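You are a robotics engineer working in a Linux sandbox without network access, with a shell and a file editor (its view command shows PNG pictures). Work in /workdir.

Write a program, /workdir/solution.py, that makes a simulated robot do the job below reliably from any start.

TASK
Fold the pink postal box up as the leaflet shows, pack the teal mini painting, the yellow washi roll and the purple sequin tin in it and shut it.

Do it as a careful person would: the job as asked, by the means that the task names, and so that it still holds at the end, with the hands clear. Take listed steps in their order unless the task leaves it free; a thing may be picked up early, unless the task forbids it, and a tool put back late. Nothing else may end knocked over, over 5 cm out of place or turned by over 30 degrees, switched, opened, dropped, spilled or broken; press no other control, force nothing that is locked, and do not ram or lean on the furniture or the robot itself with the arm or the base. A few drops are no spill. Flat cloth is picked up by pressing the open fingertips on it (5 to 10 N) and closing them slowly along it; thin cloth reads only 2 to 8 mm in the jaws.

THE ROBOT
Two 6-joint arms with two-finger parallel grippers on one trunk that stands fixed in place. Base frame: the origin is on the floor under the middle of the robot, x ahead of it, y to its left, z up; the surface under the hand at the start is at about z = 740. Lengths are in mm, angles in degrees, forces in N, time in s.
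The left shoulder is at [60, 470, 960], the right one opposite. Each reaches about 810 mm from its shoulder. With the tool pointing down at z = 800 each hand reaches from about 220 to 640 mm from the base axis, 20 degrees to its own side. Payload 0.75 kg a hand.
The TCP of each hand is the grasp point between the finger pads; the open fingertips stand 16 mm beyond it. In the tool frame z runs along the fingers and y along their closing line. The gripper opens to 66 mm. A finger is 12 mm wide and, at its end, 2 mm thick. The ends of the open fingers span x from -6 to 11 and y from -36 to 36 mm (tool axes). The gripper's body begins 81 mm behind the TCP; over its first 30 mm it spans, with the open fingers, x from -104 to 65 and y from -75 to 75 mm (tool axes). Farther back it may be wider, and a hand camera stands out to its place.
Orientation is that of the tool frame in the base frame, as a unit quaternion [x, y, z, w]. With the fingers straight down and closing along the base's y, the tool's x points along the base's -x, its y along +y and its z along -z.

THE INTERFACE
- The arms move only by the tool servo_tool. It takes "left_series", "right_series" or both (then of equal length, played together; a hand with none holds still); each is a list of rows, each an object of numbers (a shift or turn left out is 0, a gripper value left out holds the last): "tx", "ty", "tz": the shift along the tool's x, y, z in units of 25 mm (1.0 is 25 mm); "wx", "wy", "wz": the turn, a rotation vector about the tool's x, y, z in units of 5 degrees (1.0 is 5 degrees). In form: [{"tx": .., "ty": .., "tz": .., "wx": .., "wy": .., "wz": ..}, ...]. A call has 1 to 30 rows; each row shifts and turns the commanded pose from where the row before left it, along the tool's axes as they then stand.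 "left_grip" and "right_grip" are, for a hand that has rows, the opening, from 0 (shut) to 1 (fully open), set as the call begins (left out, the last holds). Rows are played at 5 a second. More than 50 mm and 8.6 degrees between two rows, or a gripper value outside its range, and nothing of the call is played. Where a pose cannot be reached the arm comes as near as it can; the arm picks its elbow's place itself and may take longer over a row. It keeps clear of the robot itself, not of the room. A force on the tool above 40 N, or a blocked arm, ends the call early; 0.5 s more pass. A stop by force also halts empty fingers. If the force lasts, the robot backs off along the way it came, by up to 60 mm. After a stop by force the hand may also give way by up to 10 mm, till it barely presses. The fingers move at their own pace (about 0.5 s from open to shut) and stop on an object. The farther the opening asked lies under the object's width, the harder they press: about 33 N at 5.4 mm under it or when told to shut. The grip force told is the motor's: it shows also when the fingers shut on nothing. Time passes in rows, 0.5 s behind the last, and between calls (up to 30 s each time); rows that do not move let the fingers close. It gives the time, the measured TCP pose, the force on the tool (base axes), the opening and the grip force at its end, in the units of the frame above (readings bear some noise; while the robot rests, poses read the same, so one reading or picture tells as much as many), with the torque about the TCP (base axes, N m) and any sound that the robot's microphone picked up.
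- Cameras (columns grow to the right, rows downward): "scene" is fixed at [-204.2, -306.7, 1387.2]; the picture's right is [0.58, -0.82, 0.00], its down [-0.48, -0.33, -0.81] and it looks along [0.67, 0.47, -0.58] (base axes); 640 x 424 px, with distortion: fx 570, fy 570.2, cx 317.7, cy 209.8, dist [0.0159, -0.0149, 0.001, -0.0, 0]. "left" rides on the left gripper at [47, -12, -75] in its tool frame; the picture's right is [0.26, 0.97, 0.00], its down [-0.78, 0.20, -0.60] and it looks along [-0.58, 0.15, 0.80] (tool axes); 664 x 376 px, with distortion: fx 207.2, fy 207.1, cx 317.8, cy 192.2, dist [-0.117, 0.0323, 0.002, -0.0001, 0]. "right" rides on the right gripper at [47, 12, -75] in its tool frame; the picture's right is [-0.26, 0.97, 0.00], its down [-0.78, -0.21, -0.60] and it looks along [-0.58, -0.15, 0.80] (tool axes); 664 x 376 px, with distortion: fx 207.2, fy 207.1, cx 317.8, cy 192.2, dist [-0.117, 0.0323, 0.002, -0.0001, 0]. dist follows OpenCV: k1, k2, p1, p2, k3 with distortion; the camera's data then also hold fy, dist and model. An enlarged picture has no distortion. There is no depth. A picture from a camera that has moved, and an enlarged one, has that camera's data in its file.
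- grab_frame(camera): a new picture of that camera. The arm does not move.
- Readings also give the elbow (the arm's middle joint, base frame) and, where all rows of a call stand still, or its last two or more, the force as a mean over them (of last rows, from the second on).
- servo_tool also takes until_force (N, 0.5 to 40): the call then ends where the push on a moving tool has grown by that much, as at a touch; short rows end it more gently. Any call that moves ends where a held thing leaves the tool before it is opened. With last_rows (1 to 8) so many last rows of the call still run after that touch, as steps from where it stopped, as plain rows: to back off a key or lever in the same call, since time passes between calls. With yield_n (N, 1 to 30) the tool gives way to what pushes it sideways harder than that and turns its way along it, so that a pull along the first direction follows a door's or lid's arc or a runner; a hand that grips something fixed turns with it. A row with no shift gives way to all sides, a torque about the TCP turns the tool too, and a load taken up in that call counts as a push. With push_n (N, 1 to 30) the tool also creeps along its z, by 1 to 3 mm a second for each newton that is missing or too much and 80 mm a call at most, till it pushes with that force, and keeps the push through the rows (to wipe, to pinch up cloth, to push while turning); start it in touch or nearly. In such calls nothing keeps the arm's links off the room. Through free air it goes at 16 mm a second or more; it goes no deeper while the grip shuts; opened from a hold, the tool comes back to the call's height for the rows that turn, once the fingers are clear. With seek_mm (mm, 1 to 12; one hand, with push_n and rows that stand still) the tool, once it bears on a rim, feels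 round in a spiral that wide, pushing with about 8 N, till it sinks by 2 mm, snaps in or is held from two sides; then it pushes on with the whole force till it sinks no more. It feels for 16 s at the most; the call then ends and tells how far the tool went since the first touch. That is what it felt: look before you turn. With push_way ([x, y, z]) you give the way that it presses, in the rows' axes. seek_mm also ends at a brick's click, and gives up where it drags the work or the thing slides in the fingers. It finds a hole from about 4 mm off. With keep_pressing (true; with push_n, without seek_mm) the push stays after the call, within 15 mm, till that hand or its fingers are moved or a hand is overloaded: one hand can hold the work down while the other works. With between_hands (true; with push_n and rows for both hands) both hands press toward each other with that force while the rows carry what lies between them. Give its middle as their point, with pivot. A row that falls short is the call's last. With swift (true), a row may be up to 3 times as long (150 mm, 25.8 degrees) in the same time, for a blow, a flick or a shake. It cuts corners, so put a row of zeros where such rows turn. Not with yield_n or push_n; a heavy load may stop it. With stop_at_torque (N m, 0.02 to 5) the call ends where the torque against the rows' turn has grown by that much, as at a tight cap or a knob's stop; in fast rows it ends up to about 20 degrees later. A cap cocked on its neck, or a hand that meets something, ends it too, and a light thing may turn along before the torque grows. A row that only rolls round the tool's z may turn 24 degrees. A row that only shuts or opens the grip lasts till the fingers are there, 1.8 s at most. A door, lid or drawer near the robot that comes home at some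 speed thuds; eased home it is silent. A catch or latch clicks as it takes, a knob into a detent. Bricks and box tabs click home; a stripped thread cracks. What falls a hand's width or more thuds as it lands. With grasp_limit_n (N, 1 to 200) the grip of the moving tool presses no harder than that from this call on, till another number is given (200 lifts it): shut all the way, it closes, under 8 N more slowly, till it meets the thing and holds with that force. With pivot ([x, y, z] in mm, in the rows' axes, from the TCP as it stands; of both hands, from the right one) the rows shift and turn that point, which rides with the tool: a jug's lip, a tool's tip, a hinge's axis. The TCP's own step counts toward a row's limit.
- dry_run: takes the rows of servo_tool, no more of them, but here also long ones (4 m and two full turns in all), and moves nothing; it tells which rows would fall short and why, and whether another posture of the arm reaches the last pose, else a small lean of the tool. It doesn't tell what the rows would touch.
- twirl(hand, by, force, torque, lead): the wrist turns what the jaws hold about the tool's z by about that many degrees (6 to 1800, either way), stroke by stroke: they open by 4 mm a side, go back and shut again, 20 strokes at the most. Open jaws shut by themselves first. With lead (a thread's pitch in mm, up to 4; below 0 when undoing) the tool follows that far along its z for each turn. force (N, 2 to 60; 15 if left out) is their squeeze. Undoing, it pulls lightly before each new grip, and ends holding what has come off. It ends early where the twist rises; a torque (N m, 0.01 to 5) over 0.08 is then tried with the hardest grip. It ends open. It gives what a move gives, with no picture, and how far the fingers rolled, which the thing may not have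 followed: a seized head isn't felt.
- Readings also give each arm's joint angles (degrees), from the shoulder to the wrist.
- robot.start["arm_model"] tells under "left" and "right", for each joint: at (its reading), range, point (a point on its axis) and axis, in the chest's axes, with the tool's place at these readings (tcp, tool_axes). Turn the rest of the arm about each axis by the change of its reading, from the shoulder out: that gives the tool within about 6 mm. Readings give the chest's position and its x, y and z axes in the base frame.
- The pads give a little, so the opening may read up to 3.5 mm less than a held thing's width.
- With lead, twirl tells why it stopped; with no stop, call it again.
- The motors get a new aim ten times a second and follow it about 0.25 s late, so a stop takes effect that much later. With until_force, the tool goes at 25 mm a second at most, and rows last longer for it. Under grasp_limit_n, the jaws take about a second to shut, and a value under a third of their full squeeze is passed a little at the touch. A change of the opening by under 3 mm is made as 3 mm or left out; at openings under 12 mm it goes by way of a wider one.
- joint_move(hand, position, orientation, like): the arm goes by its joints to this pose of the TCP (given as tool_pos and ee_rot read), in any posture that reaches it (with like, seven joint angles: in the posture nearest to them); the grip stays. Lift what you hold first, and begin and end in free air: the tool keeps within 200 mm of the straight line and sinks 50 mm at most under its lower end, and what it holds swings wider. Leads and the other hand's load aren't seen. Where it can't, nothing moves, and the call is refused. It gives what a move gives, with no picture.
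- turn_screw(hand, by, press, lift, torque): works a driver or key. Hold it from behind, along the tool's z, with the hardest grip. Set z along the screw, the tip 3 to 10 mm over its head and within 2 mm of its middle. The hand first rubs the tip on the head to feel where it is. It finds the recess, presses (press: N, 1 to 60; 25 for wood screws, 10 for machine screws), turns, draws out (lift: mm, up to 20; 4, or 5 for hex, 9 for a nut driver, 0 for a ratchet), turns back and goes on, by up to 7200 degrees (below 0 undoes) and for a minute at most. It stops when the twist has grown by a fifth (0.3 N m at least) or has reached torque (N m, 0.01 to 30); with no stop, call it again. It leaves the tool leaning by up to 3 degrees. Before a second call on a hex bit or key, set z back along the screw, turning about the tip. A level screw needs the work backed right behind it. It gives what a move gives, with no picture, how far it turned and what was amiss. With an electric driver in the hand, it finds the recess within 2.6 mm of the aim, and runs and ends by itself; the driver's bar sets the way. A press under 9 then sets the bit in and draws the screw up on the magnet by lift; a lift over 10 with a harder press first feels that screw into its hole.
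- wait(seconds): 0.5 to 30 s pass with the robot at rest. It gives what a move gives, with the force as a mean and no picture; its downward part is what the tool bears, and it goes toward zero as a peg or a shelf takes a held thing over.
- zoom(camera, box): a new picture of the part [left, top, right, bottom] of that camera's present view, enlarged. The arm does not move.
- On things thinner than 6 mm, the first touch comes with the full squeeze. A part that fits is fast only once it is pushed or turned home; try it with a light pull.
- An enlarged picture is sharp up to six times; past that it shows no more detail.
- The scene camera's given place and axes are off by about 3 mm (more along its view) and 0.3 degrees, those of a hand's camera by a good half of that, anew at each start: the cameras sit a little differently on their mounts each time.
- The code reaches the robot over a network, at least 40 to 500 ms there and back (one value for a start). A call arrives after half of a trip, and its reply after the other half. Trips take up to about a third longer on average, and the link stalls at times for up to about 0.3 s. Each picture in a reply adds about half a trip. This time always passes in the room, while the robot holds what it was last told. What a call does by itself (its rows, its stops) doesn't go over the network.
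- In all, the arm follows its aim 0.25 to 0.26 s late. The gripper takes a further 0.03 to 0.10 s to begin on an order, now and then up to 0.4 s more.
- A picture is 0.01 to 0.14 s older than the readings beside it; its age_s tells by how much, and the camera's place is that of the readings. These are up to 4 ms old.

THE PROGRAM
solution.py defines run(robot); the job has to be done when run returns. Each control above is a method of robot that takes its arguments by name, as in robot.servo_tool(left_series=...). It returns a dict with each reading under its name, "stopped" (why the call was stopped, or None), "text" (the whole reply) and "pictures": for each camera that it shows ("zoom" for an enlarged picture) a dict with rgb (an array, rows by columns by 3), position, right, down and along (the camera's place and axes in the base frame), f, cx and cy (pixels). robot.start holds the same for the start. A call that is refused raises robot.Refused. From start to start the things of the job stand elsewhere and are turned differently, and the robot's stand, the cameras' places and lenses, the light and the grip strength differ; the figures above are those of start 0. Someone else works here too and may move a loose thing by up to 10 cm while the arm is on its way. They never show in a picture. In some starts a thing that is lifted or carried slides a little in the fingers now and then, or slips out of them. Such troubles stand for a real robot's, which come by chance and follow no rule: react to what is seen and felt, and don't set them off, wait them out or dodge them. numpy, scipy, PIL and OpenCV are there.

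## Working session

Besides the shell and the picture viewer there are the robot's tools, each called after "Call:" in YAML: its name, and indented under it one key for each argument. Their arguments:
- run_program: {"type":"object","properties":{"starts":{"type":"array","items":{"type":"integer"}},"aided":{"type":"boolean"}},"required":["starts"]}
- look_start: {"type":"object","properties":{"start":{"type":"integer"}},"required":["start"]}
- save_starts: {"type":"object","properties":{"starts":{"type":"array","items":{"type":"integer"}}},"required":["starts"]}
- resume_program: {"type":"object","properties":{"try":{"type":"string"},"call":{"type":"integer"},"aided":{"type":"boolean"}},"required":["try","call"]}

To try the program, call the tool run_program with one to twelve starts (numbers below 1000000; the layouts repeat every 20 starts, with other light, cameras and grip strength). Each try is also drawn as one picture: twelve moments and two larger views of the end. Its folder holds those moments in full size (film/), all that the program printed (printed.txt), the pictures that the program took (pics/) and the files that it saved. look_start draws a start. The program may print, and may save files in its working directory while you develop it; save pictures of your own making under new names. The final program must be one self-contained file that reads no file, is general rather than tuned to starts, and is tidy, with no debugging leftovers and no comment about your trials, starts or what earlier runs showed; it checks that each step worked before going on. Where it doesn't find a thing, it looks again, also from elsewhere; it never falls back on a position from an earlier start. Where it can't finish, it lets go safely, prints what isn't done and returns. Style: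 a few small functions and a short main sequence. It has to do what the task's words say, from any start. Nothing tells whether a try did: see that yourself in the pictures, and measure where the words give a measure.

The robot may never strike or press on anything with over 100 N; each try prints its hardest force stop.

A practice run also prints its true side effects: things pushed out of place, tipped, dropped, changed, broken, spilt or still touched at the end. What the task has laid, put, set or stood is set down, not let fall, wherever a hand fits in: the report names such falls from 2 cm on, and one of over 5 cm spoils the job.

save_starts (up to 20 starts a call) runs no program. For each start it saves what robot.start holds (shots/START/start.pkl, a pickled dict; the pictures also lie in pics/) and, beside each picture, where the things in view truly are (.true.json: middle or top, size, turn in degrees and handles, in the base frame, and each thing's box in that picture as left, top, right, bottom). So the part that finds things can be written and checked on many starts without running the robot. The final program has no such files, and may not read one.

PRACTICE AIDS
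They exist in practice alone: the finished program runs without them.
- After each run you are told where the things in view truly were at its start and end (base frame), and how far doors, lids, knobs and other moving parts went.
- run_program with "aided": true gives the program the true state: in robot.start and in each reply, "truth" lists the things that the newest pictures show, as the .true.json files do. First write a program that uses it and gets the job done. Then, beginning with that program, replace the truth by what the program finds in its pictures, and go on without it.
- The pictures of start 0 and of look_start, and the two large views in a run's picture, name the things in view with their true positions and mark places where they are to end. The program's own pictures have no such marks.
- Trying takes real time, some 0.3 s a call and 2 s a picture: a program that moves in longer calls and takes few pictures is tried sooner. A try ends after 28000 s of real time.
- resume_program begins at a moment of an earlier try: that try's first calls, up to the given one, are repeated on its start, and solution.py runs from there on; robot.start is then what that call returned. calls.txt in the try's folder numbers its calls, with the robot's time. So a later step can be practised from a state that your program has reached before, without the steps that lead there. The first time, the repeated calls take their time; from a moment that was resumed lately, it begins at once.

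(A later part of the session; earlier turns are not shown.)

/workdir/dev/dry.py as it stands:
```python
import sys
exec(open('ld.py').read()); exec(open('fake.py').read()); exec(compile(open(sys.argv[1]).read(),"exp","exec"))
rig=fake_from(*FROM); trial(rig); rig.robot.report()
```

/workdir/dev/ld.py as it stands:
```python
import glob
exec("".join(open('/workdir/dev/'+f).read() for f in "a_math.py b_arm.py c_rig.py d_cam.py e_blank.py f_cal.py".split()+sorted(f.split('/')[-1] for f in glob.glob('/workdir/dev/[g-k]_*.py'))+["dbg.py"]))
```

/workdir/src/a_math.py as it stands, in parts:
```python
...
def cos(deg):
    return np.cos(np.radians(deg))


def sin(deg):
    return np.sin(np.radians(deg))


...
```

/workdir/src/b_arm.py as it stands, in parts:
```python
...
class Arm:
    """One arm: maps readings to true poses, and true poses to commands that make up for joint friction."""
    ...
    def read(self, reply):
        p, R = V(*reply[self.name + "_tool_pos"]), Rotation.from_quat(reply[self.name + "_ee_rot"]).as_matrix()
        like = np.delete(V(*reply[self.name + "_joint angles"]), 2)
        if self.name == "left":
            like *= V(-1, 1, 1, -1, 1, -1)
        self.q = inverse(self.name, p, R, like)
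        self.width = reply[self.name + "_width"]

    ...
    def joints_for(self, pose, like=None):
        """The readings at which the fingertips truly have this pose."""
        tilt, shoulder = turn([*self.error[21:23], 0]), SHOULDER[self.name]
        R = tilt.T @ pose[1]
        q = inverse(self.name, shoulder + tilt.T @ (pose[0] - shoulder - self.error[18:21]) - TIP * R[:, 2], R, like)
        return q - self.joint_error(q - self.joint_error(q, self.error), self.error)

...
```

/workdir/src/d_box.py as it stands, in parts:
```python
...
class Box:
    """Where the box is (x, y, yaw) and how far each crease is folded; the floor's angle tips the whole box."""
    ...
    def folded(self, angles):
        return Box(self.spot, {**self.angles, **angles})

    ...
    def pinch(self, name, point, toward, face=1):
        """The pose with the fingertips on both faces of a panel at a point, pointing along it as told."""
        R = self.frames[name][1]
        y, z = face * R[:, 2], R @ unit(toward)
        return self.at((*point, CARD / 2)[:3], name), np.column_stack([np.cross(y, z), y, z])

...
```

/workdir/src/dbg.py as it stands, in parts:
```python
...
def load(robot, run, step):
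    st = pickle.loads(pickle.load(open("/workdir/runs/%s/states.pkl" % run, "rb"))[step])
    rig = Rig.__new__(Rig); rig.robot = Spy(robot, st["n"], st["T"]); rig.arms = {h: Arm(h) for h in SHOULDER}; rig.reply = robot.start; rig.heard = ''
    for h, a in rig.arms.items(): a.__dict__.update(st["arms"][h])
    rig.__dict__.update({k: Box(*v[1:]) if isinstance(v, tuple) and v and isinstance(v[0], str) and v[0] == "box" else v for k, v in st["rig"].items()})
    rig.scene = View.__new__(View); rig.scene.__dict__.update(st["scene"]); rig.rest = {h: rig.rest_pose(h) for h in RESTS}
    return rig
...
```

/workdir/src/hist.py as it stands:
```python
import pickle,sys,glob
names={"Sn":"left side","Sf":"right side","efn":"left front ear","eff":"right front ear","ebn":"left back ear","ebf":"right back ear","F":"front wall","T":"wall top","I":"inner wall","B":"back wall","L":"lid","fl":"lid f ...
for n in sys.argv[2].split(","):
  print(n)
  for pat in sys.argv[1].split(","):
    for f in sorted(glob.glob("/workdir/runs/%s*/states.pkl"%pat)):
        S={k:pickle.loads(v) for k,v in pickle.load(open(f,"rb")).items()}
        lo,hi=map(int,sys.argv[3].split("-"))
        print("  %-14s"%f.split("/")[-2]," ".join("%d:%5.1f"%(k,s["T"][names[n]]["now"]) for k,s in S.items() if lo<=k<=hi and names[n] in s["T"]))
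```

```bash
cd /workdir/src; for r in 086_start53 086_start44 086_start52; do ALL=1 NOITEM=1 ./lg $r 1 120 | grep -E "raise_side|pull_side|FAILED" | head -16; echo; done; NOITEM=1 ./lg 086_start42 2 | tail -8
```

```text
[59] pull_side_up:922 L w66.0 f4,-3,5
[60] pull_side_up:923 L w51.0 f-8,8,10
[61] pull_side_up:924 L w2.2 f-11,8,6 | box=417,235,749,1,0 Sn=88
[62] pull_side_up:925 L w12.5 f9,-7,-7 | box=452,234,752,-1,1 Sn=50
[63] pull_side_up:926 L w8.0 f7,-5,-4 | box=446,236,749,0,0 Sn=60
FAILED [63] step 1 start_sides:1503/start_side:951/raise_side:932/pull_side_up:927 the near side is not in the left hand
[74] pull_side_up:922 L w66.0 f4,-3,5
[75] pull_side_up:923 L w22.8 f8,-1,8 e4,0,0 | box=441,235,749,-1,0 Sn=64
[76] pull_side_up:924 L w2.2 f-12,7,3 | box=448,235,762,0,7 Sn=82
[77] pull_side_up:925 L w12.2 f-2,2,-8 | box=453,235,772,0,13 Sn=62
[78] pull_side_up:926 L w3.8 f-3,2,-7 | box=448,234,773,0,12 Sn=71
[79] raise_side:936 L w3.8 f11,-8,-4 | box=399,234,776,0,12
[80] raise_side:937 L w2.0 f9,-8,-5 | box=390,235,774,0,11 Sn=67
[81] raise_side:938 L w30.0 f-1,2,-9 | box=403,234,750,0,0 Sn=56
[99] pull_side_up:922 L w66.0 f4,-3,4
[100] pull_side_up:923 L w47.8 f-1,-0,10 | B=0

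[60] pull_side_up:922 L w66.0 f2,-2,4
[61] pull_side_up:923 L w53.2 f-9,9,9 | box=470,130,749,0,0 Sn=24
[62] pull_side_up:924 L w2.4 f-12,11,4 | box=472,130,749,-1,0 Sn=89
[63] pull_side_up:925 L w13.2 f-2,2,-6 | box=500,131,752,0,1 Sn=59
[64] pull_side_up:926 L w2.0 f-0,1,-4 e4,-1,5 | box=477,131,750,-1,0 Sn=88
[65] raise_side:936 L w2.0 f10,-9,-3 | box=421,235,750,-1,0
[66] raise_side:937 L w1.6 f5,-6,3 e1,-1,4 | box=420,238,749,0,0 Sn=78 ebn=-0
[67] raise_side:938 L w29.6 f-0,1,-9 | Sn=64
[85] pull_side_up:922 L w66.0 f4,-1,4
[86] pull_side_up:923 L w52.8 f-12,6,9 | box=406,240,749,0,0 B=0
[87] pull_side_up:924 L w2.4 f16,-6,-4 | Sf=88
[88] pull_side_up:925 L w10.8 f12,-6,-6 | box=384,241,751,0,1 Sf=65
[89] pull_side_up:926 L w3.6 f5,-2,0 | box=395,240,749,0,0 Sn=62 Sf=81
[90] raise_side:936 L w3.2 f-15,7,2 | box=410,237,751,-1,1
[91] raise_side:937 L w2.4 f-16,8,1 | box=418,238,750,0,0 Sf=77
[92] raise_side:938 L w30.4 f-1,-1,-8 e-0,-0,-4 | Sf=62

[61] pull_side_up:922 L w65.9 f2,-2,4
[62] pull_side_up:923 L w53.5 f-8,9,8 | box=432,69,749,-1,0
[63] pull_side_up:924 L w2.2 f-12,10,2 | box=436,68,750,-1,0 Sn=87
[64] pull_side_up:925 L w12.3 f3,-5,-5 | box=475,69,750,-1,0 Sn=46
[65] pull_side_up:926 L w6.4 f6,-6,-1 e2,2,4 | Sn=54
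FAILED [65] step 1 start_sides:1503/start_side:951/raise_side:932/pull_side_up:927 the near side is not in the left hand
[76] pull_side_up:922 L w65.9 f2,-3,4
[77] pull_side_up:923 L w37.4 f-5,6,4 | Sn=51
[78] pull_side_up:924 L w2.2 f-13,11,2 | box=473,68,757,-1,5 Sn=84
[79] pull_side_up:925 L w12.0 f5,-5,-5 | box=482,68,768,-1,12 Sn=63
[80] pull_side_up:926 L w3.6 f-2,0,0 | box=476,68,768,-2,12 Sn=72
[81] raise_side:936 L w3.6 f8,-8,-4 | box=404,232,775,-3,11
[82] raise_side:937 L w1.8 f7,-6,-5 | box=397,237,773,0,10 Sn=68
[83] raise_side:938 L w29.8 f0,1,-9 | box=404,237,750,0,0 Sn=56
[101] pull_side_up:922 L w65.9 f2,-1,4
[102] pull_side_up:923 L w54.0 f-2,-1,8 | Sf=23

STEP 2 crease_side near call 114 clock 228.8
[118]   LOOK [423.2 243.2  -0.5] err [ 0.7 -0.1  0.1] Sn=62(+0)
[119] hold_front:958 R w66.0 f-11,-11,-0
[120] hold_front:958 R w66.0 f-8,-10,4
[121] hold_front:958 R w66.0 f4,4,18
[122] crease_side:974 L w0.0 f2,-2,5
[123] crease_side:975 L w0.0 f0,-2,4 e-7,1,5 | Sn=144 efn=-14 ebn=-14 STOP 20 force
FAILED [123] step 2 near crease_side:975 STOP 20 force
```

```bash
cd /workdir/src; NOITEM=1 ./lg 086_start53 11 | tail -12; grep -h CAL ../runs/086_start{53,44,56}/log.txt; sed -n '/^312/p' ../runs/086_start53/calls.txt | cut -c1-300; NOITEM=1 ./lg 086_start45 14 | tail -12;  NOITEM=1 ./lg 086_start19 19; NOITEM=1 ./lg 086_start56 19
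```

```text
[300] tuck_ears:1224 L w50.0 f3,-2,6
[301] tuck_ears:1225 L w50.0 f12,-8,-6 | ebn=93 ebf=93
[302] fold_back:1236 L w50.0 f0,1,-7
[303] fold_back:1237 R w8.5 f7,12,-5 | box=410,65,782,-1,30
[306]   LOOK [411.8  79.2  -0.5] err [ 0.6 -0.7  0.3] floor=30(-0)
[307] fold_back:1239 L w66.0 f2,2,7
[308] fold_back:1239 L w66.0 f-9,3,3
[309] fold_back:1239 L w2.0 f-10,2,7
[310] fold_back:1240 L w2.0 f-7,12,-2 R w8.5 f-10,-20,3 | box=410,72,750,0,0 B=84 L=8 wn=2
[311] fold_back:1241
[312] fold_back:1242 L w2.0 f8,-10,-2 e-3,-35,29 | box=408,73,750,0,0 B=56 L=2 wn=0
FAILED [312] step 11 fold_back:1242/bend:1215 a pose was out of reach
   CAL left 8 0.40 [ 0.1 -0.3  0.4 -0.   0.2 -2.5] [3.7 4.3 0.4]
   CAL right 9 0.40 [-1.1  0.2 -0.2  4.   0.2  0. ] [2.5 0.5 1. ]
   CAL left 9 0.40 [ 1.4  0.4 -0.2 -5.2 -0.2  0.7] [3.1 8.6 0.9]
   CAL right 9 0.35 [ 0.2 -0.2  0.4 -1.2 -1.6 -2.6] [-1.3  5.2  0.2]
   CAL left 8 0.43 [ 0.2 -0.   0.  -0.6  1.2 -0.4] [ 4.3 -7.   0.2]
   CAL right 9 0.34 [-0.8  0.3 -0.2  2.5 -1.2 -1.8] [-3.5 -9.6  1.8]
312 732.1 s servo_tool
[353] fold_flap:1268 L w1.9 f6,4,0 | box=369,125,750,-3,1 B=29 fl=-13
[354] fold_flap:1270 L w1.9 f-11,5,2 e1,3,0 | B=21 L=1 fl=63
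[355] fold_flap:1270 L w1.9 f-10,13,6 e1,4,2 | box=371,124,750,-3,1 B=7 fl=138
[356] fold_flap:1270 L w1.9 f12,-6,-3 | B=21 fl=78
[357] fold_flap:1270 L w1.9 f-10,7,-2 | B=36 fl=70
[358] fold_flap:1271 L w15.9 f-10,7,-1 | B=33
[359] fold_flap:1271 L w15.9 f-11,7,-3
[360] fold_flap:1272 R w30.5 f-11,-27,2 e3,-3,-3 | I=97
[361] fold_flap:1272 R w30.5 f8,20,-4
[362] fold_flap:1273 R w30.5 f5,4,0 e1,1,3 | B=20
[366]   LOOK [376.2 110.8  -2.8] err [ 0.5 -6.  -0.5] B=17(-3) L=1(+1) fl=11(-60) ebf=87(-5)
FAILED [366] step 14 fold_flap:1276 the flap does not stay up
STEP 19 shut_lid call 443 clock 1014.6
[447]   LOOK [367.3 220.1  -0.6] err [-0.2  0.8 -0.4] B=17(-0) L=-0(+0) fl=71(+1) efn=85(-5) eff=83(-7)
[448] shut_lid:1322 R w60.5 f-8,-9,3
[449] shut_lid:1322 R w60.5 f-8,-14,6
[450] shut_lid:1322 R w60.5 f0,-1,13
[451] tuck_ears:1224 L w49.9 f1,0,6
[452] tuck_ears:1225 L w49.9 f0,-1,-9
[453] raise_lid:1303 L w0.0 f-8,-5,6
[454] push_lid:1290 L w0.0 f-6,4,8 e4,2,1 | B=90
[455] raise_lid:1306
[456] push_lid:1290 L w0.0 f2,2,-8 | box=369,200,790,0,38 T=94 I=86 B=82
[457] push_lid:1290 L w65.7 f-9,10,6 | box=369,174,809,0,66 B=90 L=-28
[458] push_lid:1290 L w59.2 f-14,12,19 e3,-9,19 | box=369,176,808,0,64 ebn=105 ebf=105 L=-24
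[459] push_lid:1290 L w52.1 f-2,0,3 e4,-0,48 | box=370,182,805,0,58 ebn=112 ebf=112 L=-11 STOP 9 force
FAILED [459] step 19 shut_lid:1326/tuck_flap:1314/push_lid:1290 STOP 9 force
STEP 19 shut_lid call 465 clock 1061.8
[469]   LOOK [399.9 218.7  -0.1] err [-0.4 -0.3 -0.1] B=11(+1) L=-2(-1) fl=72(+0) eff=85(-5)
[470] shut_lid:1322 R w60.5 f-10,-10,4
[471] shut_lid:1322 R w60.5 f-9,-14,6 e-0,0,5
[472] shut_lid:1322 R w60.4 f9,10,12
[473] tuck_ears:1224 L w49.8 f2,0,6
[474] tuck_ears:1225 L w49.8 f-1,0,-9
[475] raise_lid:1303 L w0.0 f-7,-5,7
[476] push_lid:1290 L w0.0 f-8,5,7 e3,4,-2 | B=90
[477] raise_lid:1306
[478] push_lid:1290 L w0.0 f1,2,-8 | L=46
[479] push_lid:1290 L w65.9 f-9,10,-1 | L=49
[480] push_lid:1290 L w60.0 f-8,8,-1 | fl=82
[481] push_lid:1290 L w53.6 f0,-1,6 | L=71 fl=106
[482] shut_lid:1327 R w60.5 f12,15,-8 e-1,1,-3
[483] push_lid:1290 L w65.5 f-9,8,7 | L=93 fl=87
[484] shut_lid:1330 R w60.5 f-10,3,-6
[485] shut_lid:1330 R w60.5 f-10,6,-7 e2,-1,3
[489]   LOOK [399.9 218.3   0.1] err [-0.3 -1.2 -0.1] T=76(-5) L=93(+0)
DONE
```

```bash
cd /workdir/src; cat ld.py relook.py; cat > t3.py <<'EOF'
exec(open('ld.py').read())
import pickle
for run in ("086_start53","086_start44","086_start56"):
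    st=pickle.loads(pickle.load(open("/workdir/runs/%s/states.pkl"%run,"rb"))[11])
    a=Arm("left"); a.__dict__.update(st["arms"]["left"]); box=Box(*st["rig"]["box"][1:]); print(run,box.spot)
    for ang in (20,35):
        q=None; out=[]
        for fl,b in ((30,0),(20,30),(10,60),(0,88),(0,70),(0,56),(0,40)):
            bb=box.folded({"floor":fl,"back":b,"lid":b/22}); q=a.joints_for(bb.pinch("near wing",(-113,218),(sin(ang),-cos(ang),0),-1),q); out.append(q[2:].round().astype(int))
        print("  ",ang,*out)
EOF
python3 t3.py
```

```text
import glob, pickle, json, time, sys, os
for _f in sorted(glob.glob('/workdir/src/[a-m]_*.py')): exec(compile(open(_f).read(), _f, "exec"))
np.set_printoptions(precision=1, suppress=True, linewidth=200)
def true_things(s,cam="scene"):
    d=json.load(open(glob.glob('/workdir/shots/%d/pics/*%s.true.json'%(s,cam))[0])); return {t["name"]:t for t in (d if isinstance(d,list) else d['things'])}
def shot(s): return pickle.load(open('/workdir/shots/%d/start.pkl'%s,'rb'))
def tile(ims,n,w=480):
    ims=[cv2.resize(i,(w,int(w*.62)),interpolation=cv2.INTER_AREA) for i in ims]; ims+=[ims[0]*0]*(-len(ims)%n)
    return np.vstack([np.hstack(ims[i:i+n]) for i in range(0,len(ims),n)])
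def painted(v):
    im=np.ascontiguousarray(v.rgb[...,::-1])//2
    im[v.maps["card"]>0]=(200,120,255); im[v.maps["card"]==0]=0
    for n,c in (("teal mini painting",(255,255,0)),("yellow washi roll",(0,255,255)),("purple sequin tin",(255,0,90))): im[v.maps[n]>0]=c
    return im
exec(open('/workdir/src/ld.py').read())
def views_of(L):
    out=[]
    for d in L["views"]:
        v=View.__new__(View); v.__dict__.update(d); v.rgb=cv2.imdecode(d["rgb"],1); v.maps=colour_maps(v.rgb)
        hid=np.unpackbits(d["hidden"])[:v.rgb.shape[0]*v.rgb.shape[1]].reshape(v.rgb.shape[:2])>0
        v.maps["card"][hid & (v.maps["card"]<0)]=0; out.append(v)
    return out
def looks(run): return pickle.load(open('/workdir/runs/%s/looks.pkl'%run,'rb'))
def overlay(v,*boxes):
    im=np.ascontiguousarray(v.rgb[...,::-1])
    for b,c in zip(boxes,((0,255,0),(255,0,0),(0,255,255))):
        for p in v.project(b.rim(v.place)):
            if np.all(np.isfinite(p)) and np.abs(p).max()<3000: cv2.circle(im,(int(p[0]),int(p[1])),1,c,-1)
    return im
086_start53 [411.3  79.8  -0.2]
   20 [ 158 -110   49   74] [147 -58  19  10] [129  12  34 -64] [108  23  57 -75] [131  14  30 -67] [146 -43  12  -6] [ 157 -118   36   82]
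   35 [ 166 -153   47  100] [153 -58  -8  -1] [ 135 -130  -33   74] [ 115 -137  -55   85] [ 137 -124  -31   66] [152 -66 -14   8] [164  12 -42 -65]
086_start44 [390.1  66.9  -0.3]
   20 [ 162 -114   46   75] [149 -48  15  -3] [129  20  35 -74] [107  28  59 -81] [131  23  31 -77] [147 -24   9 -28] [160  57 -34 -97]
   35 [ 168 -161   47  102] [154 -68 -13   7] [ 134 -124  -36   66] [ 113 -133  -57   80] [ 136 -119  -33   59] [152 -70 -18   8] [166   5 -43 -64]
086_start56 [392.8  64.5  -0. ]
   20 [ 162 -114   46   74] [150 -53  15   0] [130  15  34 -72] [110  24  57 -80] [133  18  30 -75] [148 -32   9 -22] [161  57 -36 -98]
   35 [ 169 -161   45  101] [155 -75 -13  10] [ 136 -129  -37   68] [ 115 -137  -58   80] [ 138 -123  -34   61] [153 -75 -19  10] [167   4 -44 -64]
```

View /workdir/runs/086_start42/sheet.png

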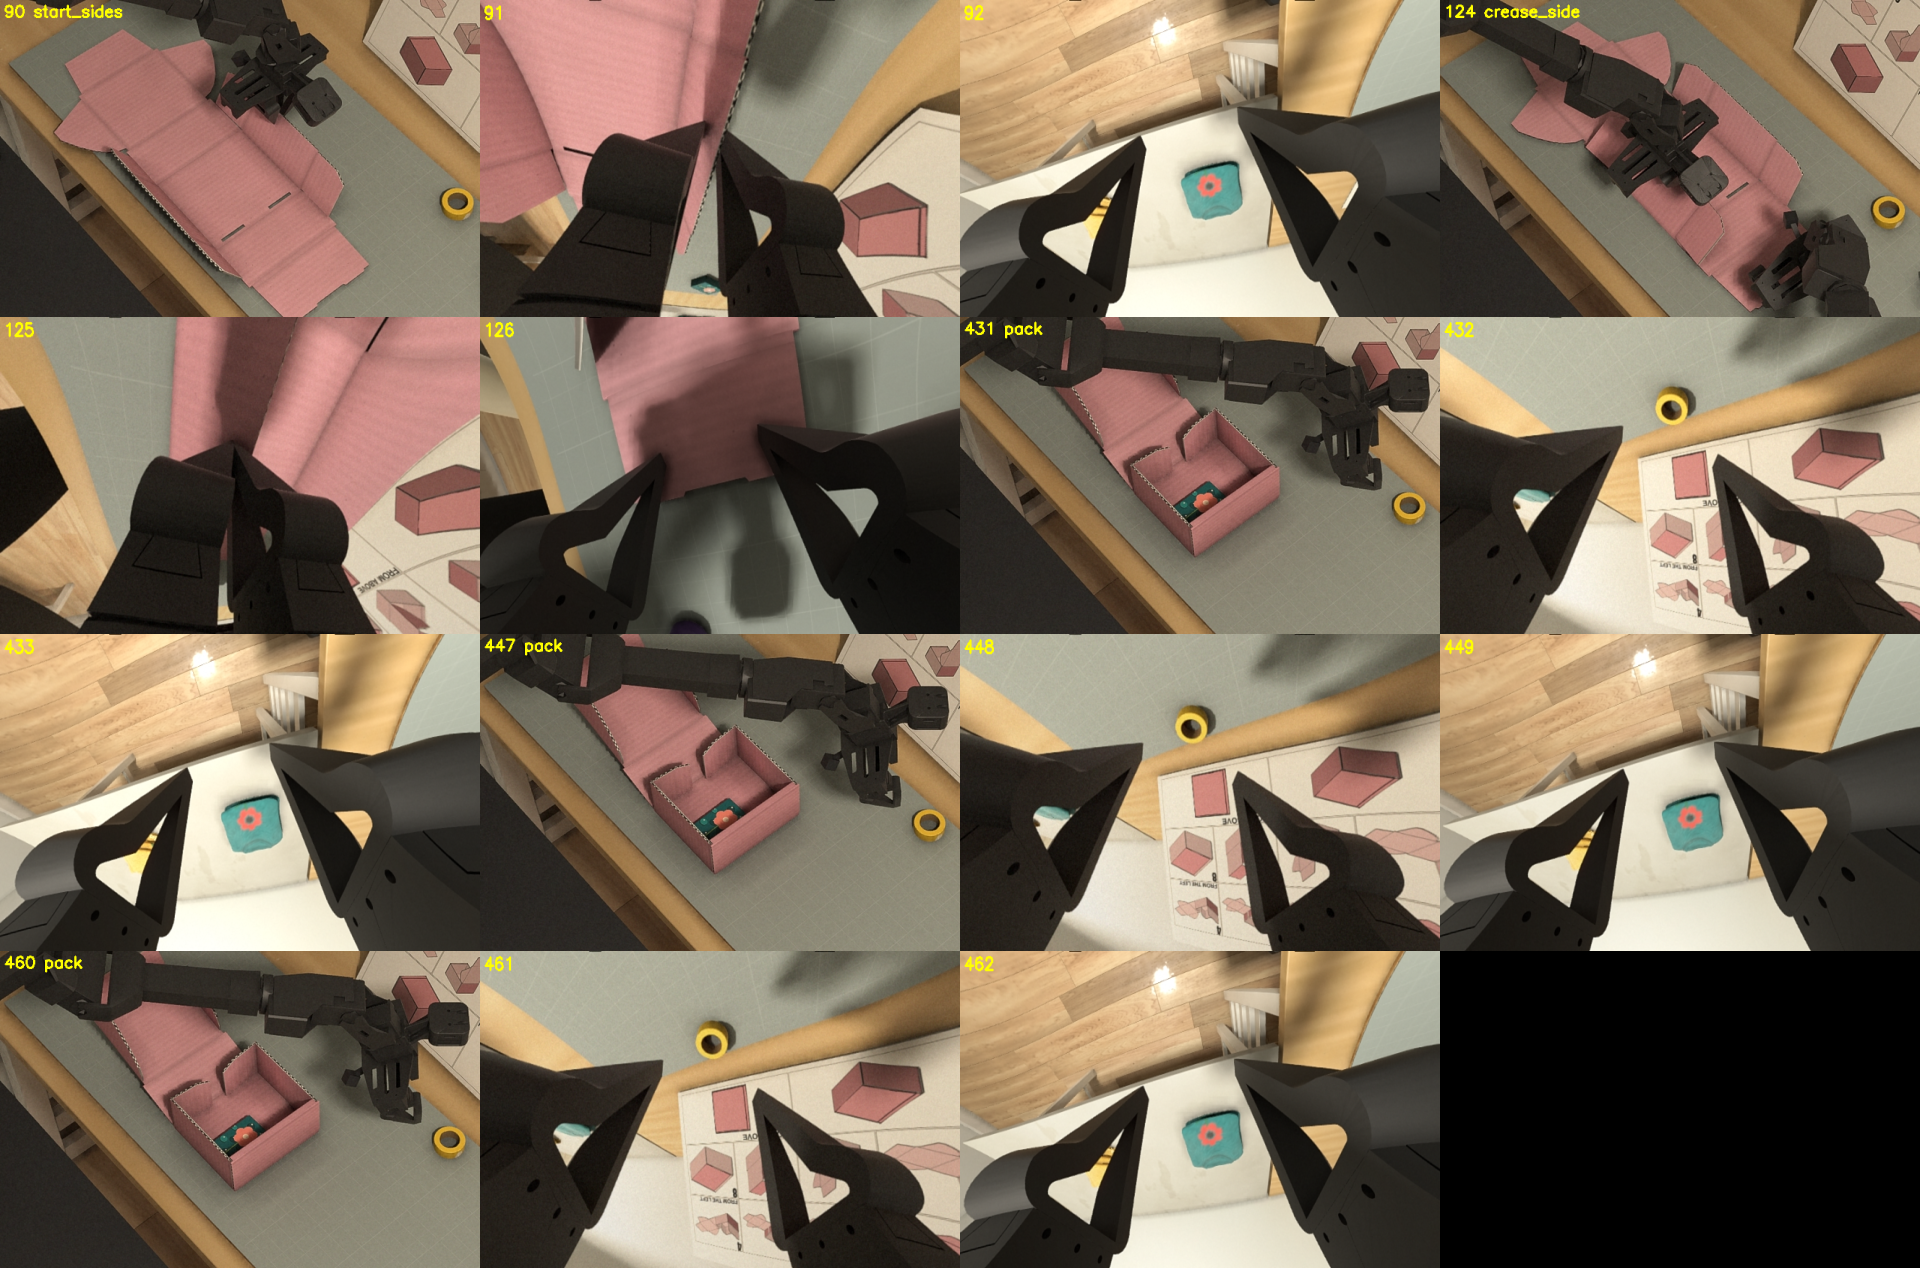

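```bash
cd /workdir/src; cat zfake.py dry.py dryall.sh; python3 hist.py 086 Sn,Sf 3-11; grep -h -E "crease_side.*S[nf]=1[45]" ../runs/086*/log.txt | cut -c1-100 | head -24
```

```text
"""Offline kinematic stand-in for the robot: joint limits, table, trunk and hand-to-hand clearance."""
import sys, traceback
from scipy.spatial import cKDTree
def cuboid(xr, yr, dr, n=10):
    g = np.array(np.meshgrid(*[np.linspace(a, b, max(2, int(abs(b - a) / n) + 1)) for a, b in (xr, yr, dr)], indexing="ij")).reshape(3, -1).T
    on = np.any([(g[:, i] == r[0]) | (g[:, i] == r[1]) for i, r in enumerate((xr, yr, dr))], axis=0)
    return g[on] * V(1, 1, -1)
BODY = np.vstack([cuboid((-30, 30), (-76, 76), (88, 118)), cuboid((30, 64), (-30, 30), (88, 108)), cuboid((-114, -40), (-30, 30), (112, 155)), cuboid((-33, 33), (-33, 33), (118, 250))])
def hand_cloud(w):
    f = [(x, s * (w / 2 + o), -d) for d in np.arange(0, 88, 6.0) for x in (max(-26, -6 - d * .32), 0, min(26, 9 + d * .28)) for o in (0, min(28, 2 + d * .42)) for s in (1, -1)]
    return np.vstack([f, BODY])
def arm_cloud(h, q, w):
    e, wr, p, R = links(h, q); c = hand_cloud(w) @ R.T + p + TIP * R[:, 2]
    d = unit(wr - e); a = unit(np.cross(d, Z)); b = np.cross(d, a)
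    return np.vstack([c, [e + t * (wr - e) + 38 * (cos(k) * a + sin(k) * b) for t in np.linspace(0, 1, 16) for k in range(0, 360, 45)]])
class FakeRobot:
    Refused = RuntimeError
    def __init__(s, q=None):
        s.q = q or {h: inverse(h, V(*RESTS[h][0]), closing(Y)) for h in SHOULDER}; s.w = dict.fromkeys(SHOULDER, 66.0); s.n = 0; s.cmd = {h: forward(h, s.q[h]) for h in SHOULDER}; s.start = s.reply(); s.log = {}; s.t = 0; s.shut = 2.0
    def reply(s):
        r = {"stopped": None, "text": "heard: click, click"}
        for h in SHOULDER:
            p, R = forward(h, s.q[h]); q = s.q[h] * (V(-1, 1, 1, -1, 1, -1) if h == "left" else 1)
            r.update({h + "_tool_pos": p, h + "_ee_rot": Rotation.from_matrix(R).as_quat(), h + "_joint angles": np.insert(q, 2, 0), h + "_width": s.w[h], h + "_contact_force": [0, 0, 0], h + "_grip_force": 0})
        return r
    def where(s):
        f = [f for f in traceback.extract_stack()[:-2] if f.name not in ("play", "follow", "bend", "take", "release", "hold_down", "move", "travel", "grip", "servo_tool", "joint_move", "<module>", "work", "check", "settle", "call")]
        return "/".join("%s:%d" % (x.name, x.lineno) for x in f[-1:])
    def check(s, before):
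        c = {h: arm_cloud(h, s.q[h], s.w[h]) for h in SHOULDER}
        v = {"hands": cKDTree(c["left"]).query(c["right"], distance_upper_bound=60)[0].min() - 12}
        for h in SHOULDER:
            if np.allclose(before[h], s.q[h]): continue
            m = np.r_[s.q[h] - JOINT_LOW, JOINT_HIGH - s.q[h], s.q[h][2] - 14]
            v["%s j%d" % (h, [1, 2, 3, 4, 5, 6, 1, 2, 3, 4, 5, 6, 3][m.argmin()])] = m.min() - 8
            v[h + " table"] = c[h][60:, 2].min() - 750
            v[h + " jump"] = 30 - np.abs(s.q[h] - before[h]).max()
            v[h + " deck"] = np.maximum(c[h][:, 0] - 185, c[h][:, 2] - 835).min() - 10
            v[h + " leaflet"] = (s.home[0] + 180 + 0.6 * (c[h][:, 2] - 740) - c[h][:, 0]).min(); v[h + " wall"] = s.home[1] + 600 - c[h][:, 1].max()
        bad = {k: x for k, x in v.items() if x < 0}
        if bad:
            at = s.where()
            for k, x in bad.items(): s.log[at, k] = min(x, s.log.get((at, k), 0))
    def servo_tool(s, **k):
        s.n += 1
        for h in SHOULDER:
            if h + "_grip" in k: s.w[h] = max({7: 64, 15: 42}.get(k.get("grasp_limit_n"), 2), 66 * k[h + "_grip"])
        n = max(len(k.get(h + "_series", [])) for h in SHOULDER); s.t += n / 5 + .9
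        for i in range(n):
            before = dict(s.q)
            for h in SHOULDER:
                if h + "_series" in k:
                    r = k[h + "_series"][i]; p, R = s.cmd[h]
                    s.cmd[h] = p + R @ V(*[25 * r.get(a, 0) for a in ("tx", "ty", "tz")]), R @ turn([5 * r.get(a, 0) for a in ("wx", "wy", "wz")])
                    s.q[h] = inverse(h, *s.cmd[h], s.q[h])
            if i % 2 == (n - 1) % 2: s.check(before)
        return s.reply()
    def joint_move(s, hand, position, orientation, like=None):
        s.cmd[hand] = V(*position), Rotation.from_quat(orientation).as_matrix(); s.q[hand] = inverse(hand, *s.cmd[hand]); return s.reply()
    def wait(s, seconds): s.t += seconds; return s.reply()
    def report(s):
        for (at, k), x in s.log.items(): print("   !", at, k, round(x))
        print("   calls", s.n, "time %.0f" % s.t)
exec(open('ld.py').read())
exec(open('zfake.py').read())
Arm.lag = lambda s, q, lean: np.zeros(6)
Arm.learn_lag = lambda s, b: None
STIFFNESS = STIFFNESS * 1e3; ERROR_MEAN=ERROR_MEAN*0
Rig.check_width=lambda *a: None
Rig.picture=Rig.view=lambda *a: None
def look(rig,*loose): pass
def spot_things(rig,names): return {n:W[n][:3].copy() for n in names}
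def fit_thing(views,name,middle): return W[name].copy() if middle[2]<765 else V(*middle,0)
def spot_thing(rig,views,name): return W[name][:3]
_carry=carry
def carry(rig,hand,name,grasp,goal,height):
    _carry(rig,hand,name,grasp,goal,height); d=turn_of(goal[1]@grasp[1].T)[2]; W[name]=V(*goal[0][:2],756,W[name][3]+d)
    INFO.append("%s%s t%.0f/%.0f>%d,%d"%(hand[0].upper(),name[0],np.degrees(np.arccos(-grasp[1][2,2])),np.degrees(np.arcsin(grasp[1][2,1])),*goal[0][:2]))
_rp=way_to_roll
def way_to_roll(rig):
    r=_rp(rig); INFO.append("ears %s roll %s"%(rig.box.spot[:2],V(*r[-1]))); return r
for s in map(int,sys.argv[1:]):
    T=true_things(s); b=T["pink postal box"]; W={n:V(*t["centre"],t["yaw"]) for n in THINGS for t in [T.get(n) or true_things(s,"right").get(n) or true_things(s+20)[n]]}; INFO=[]
    robot=FakeRobot(); robot.home=b["centre"]; robot.start["pictures"]=shot(s)["pictures"]; rig=Rig(robot); rig.box=rig.home=Box((*b["centre"][:2],b["yaw"]))
    for h in RESTS: rig.swing(h,rig.rest[h])
    INFO.append("rest %s %s"%(rig.rest["left"][0],rig.rest["right"][0]))
    try:
        for step,*d in STEPS[1:]: step(rig,*d)
        let_go(rig)
    except Failed as e: INFO.append("FAILED %s %s"%(step.__name__,e))
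    print(s,rig.home.spot,*INFO); print("    ","; ".join("%s %s %d"%(at,k,x) for (at,k),x in robot.log.items() if x<-1.5),"| t",int(robot.t))
(python3 dry.py ${1:-0 1 2 3 4 5 6 7 8 9} > /tmp/d1 2>&1 &  python3 dry.py ${2:-10 11 12 13 14 15 16 17 18 19} > /tmp/d2 2>&1; wait); cat /tmp/d1 /tmp/d2
Sn
  086_start19    3: 89.7 4: 89.6 5: 90.3 6: 90.2 7: 90.2 8: 90.9 9: 90.2 10: 90.1 11: 90.5
  086_start42    3: 88.8 4: 88.8 5: 89.4 6: 89.4 7: 89.4 8: 89.9 9: 89.2 10: 89.2 11: 91.1
  086_start44    3: 89.4 4: 89.4 5: 90.1 6: 90.1 7: 90.0 8: 90.3 9: 89.9 10: 89.9 11: 91.0
  086_start45    3: 88.7 4: 88.6 5: 89.3 6: 89.3 7: 89.2 8: 89.8 9: 89.1 10: 89.0 11: 91.1
  086_start52    3: 89.8 4: 89.7 5: 90.3 6: 90.3 7: 90.2 8: 89.8 9: 89.8 10: 89.8 11: 90.5
  086_start53    3: 88.7 4: 88.7 5: 89.3 6: 89.3 7: 89.3 8: 89.9 9: 89.2 10: 89.1 11: 91.1
  086_start56    3: 89.5 4: 89.4 5: 90.1 6: 90.1 7: 90.1 8: 89.9 9: 89.8 10: 89.8 11: 91.1
  086_start57    3: 89.7 4: 89.6 5: 90.3 6: 90.3 7: 90.3 8: 89.8 9: 89.7 10: 89.7 11: 91.0
Sf
  086_start19    3: 56.0 4: 87.1 5: 87.1 6: 87.7 7: 88.2 8: 88.1 9: 88.2 10: 88.3 11: 89.8
  086_start42    3: 60.4 4: 86.6 5: 86.6 6: 87.1 7: 87.6 8: 87.6 9: 87.7 10: 87.0 11: 90.2
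  086_start44    3: 62.1 4: 87.1 5: 87.1 6: 87.7 7: 88.2 8: 88.2 9: 87.6 10: 88.2 11: 90.0
  086_start45    3: 64.1 4: 87.4 5: 87.4 6: 87.9 7: 88.5 8: 88.5 9: 88.5 10: 88.5 11: 89.8
  086_start52    3: 56.6 4: 87.1 5: 87.1 6: 87.7 7: 88.2 8: 88.2 9: 87.2 10: 88.3 11: 90.1
  086_start53    3: 58.6 4: 86.9 5: 86.9 6: 87.4 7: 88.0 8: 87.9 9: 88.0 10: 88.0 11: 90.4
  086_start56    3: 57.0 4: 87.2 5: 87.2 6: 87.8 7: 88.3 8: 88.3 9: 88.4 10: 88.0 11: 88.9
  086_start57    3: 57.8 4: 87.4 5: 87.4 6: 88.0 7: 88.5 8: 88.5 9: 88.2 10: 88.4 11: 88.9
[113] crease_side:975 L w0.0 f-23,11,24 e-4,0,5 | Sn=145 efn=-13 ebn=-14
[114] crease_side:976 | Sn=150 efn=-36 ebn=-36
[125] crease_side:975 L w0.0 f12,-1,16 e10,1,8 | Sf=143 eff=-10 ebf=-10
[126] crease_side:976 | Sf=146 eff=-23 ebf=-23
[123] crease_side:975 L w0.0 f0,-2,4 e-7,1,5 | Sn=144 efn=-14 ebn=-14 stopped in row 20 (left hand):
[146] crease_side:975 L w0.0 f-25,13,20 e-5,1,5 | Sn=144 efn=-12 ebn=-13
[147] crease_side:976 | Sn=149 efn=-30 ebn=-30
[158] crease_side:975 L w0.0 f6,2,14 e10,2,10 | Sf=141 eff=-7 ebf=-7
[159] crease_side:976 | Sf=146 eff=-20 ebf=-21
[101] crease_side:975 L w0.0 f-23,14,22 e-5,-1,6 | Sn=144 efn=-12 ebn=-12
[102] crease_side:976 | Sn=150 efn=-34 ebn=-35
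[113] crease_side:975 L w0.0 f12,-2,17 e10,2,10 | Sf=142 eff=-8 ebf=-8
[114] crease_side:976 | Sf=146 eff=-23 ebf=-23
[134] crease_side:975 L w0.0 f-22,11,23 e-4,-2,5 | Sn=144 efn=-12 ebn=-12
[135] crease_side:976 | Sn=149 efn=-28 ebn=-29
[146] crease_side:975 L w0.0 f4,2,16 e11,3,10 | Sf=141 eff=-8 ebf=-8
[147] crease_side:976 | Sf=147 eff=-24 ebf=-24
[141] crease_side:975 L w0.0 f-22,9,22 e-4,-2,6 | Sn=145 efn=-13 ebn=-13
[142] crease_side:976 | box=414,239,749,-1,0 Sn=151 efn=-37 ebn=-37
[153] crease_side:975 L w0.0 f7,0,13 e9,2,11 | Sf=142 eff=-8 ebf=-8
[154] crease_side:976 | Sf=146 eff=-23 ebf=-23
[142] crease_side:975 L w0.0 f-21,13,22 e-5,-1,5 | Sn=144 efn=-12 ebn=-12
[143] crease_side:976 | Sn=149 efn=-29 ebn=-29
[154] crease_side:975 L w0.0 f13,-1,16 e10,2,10 | Sf=142 eff=-9 ebf=-9
```

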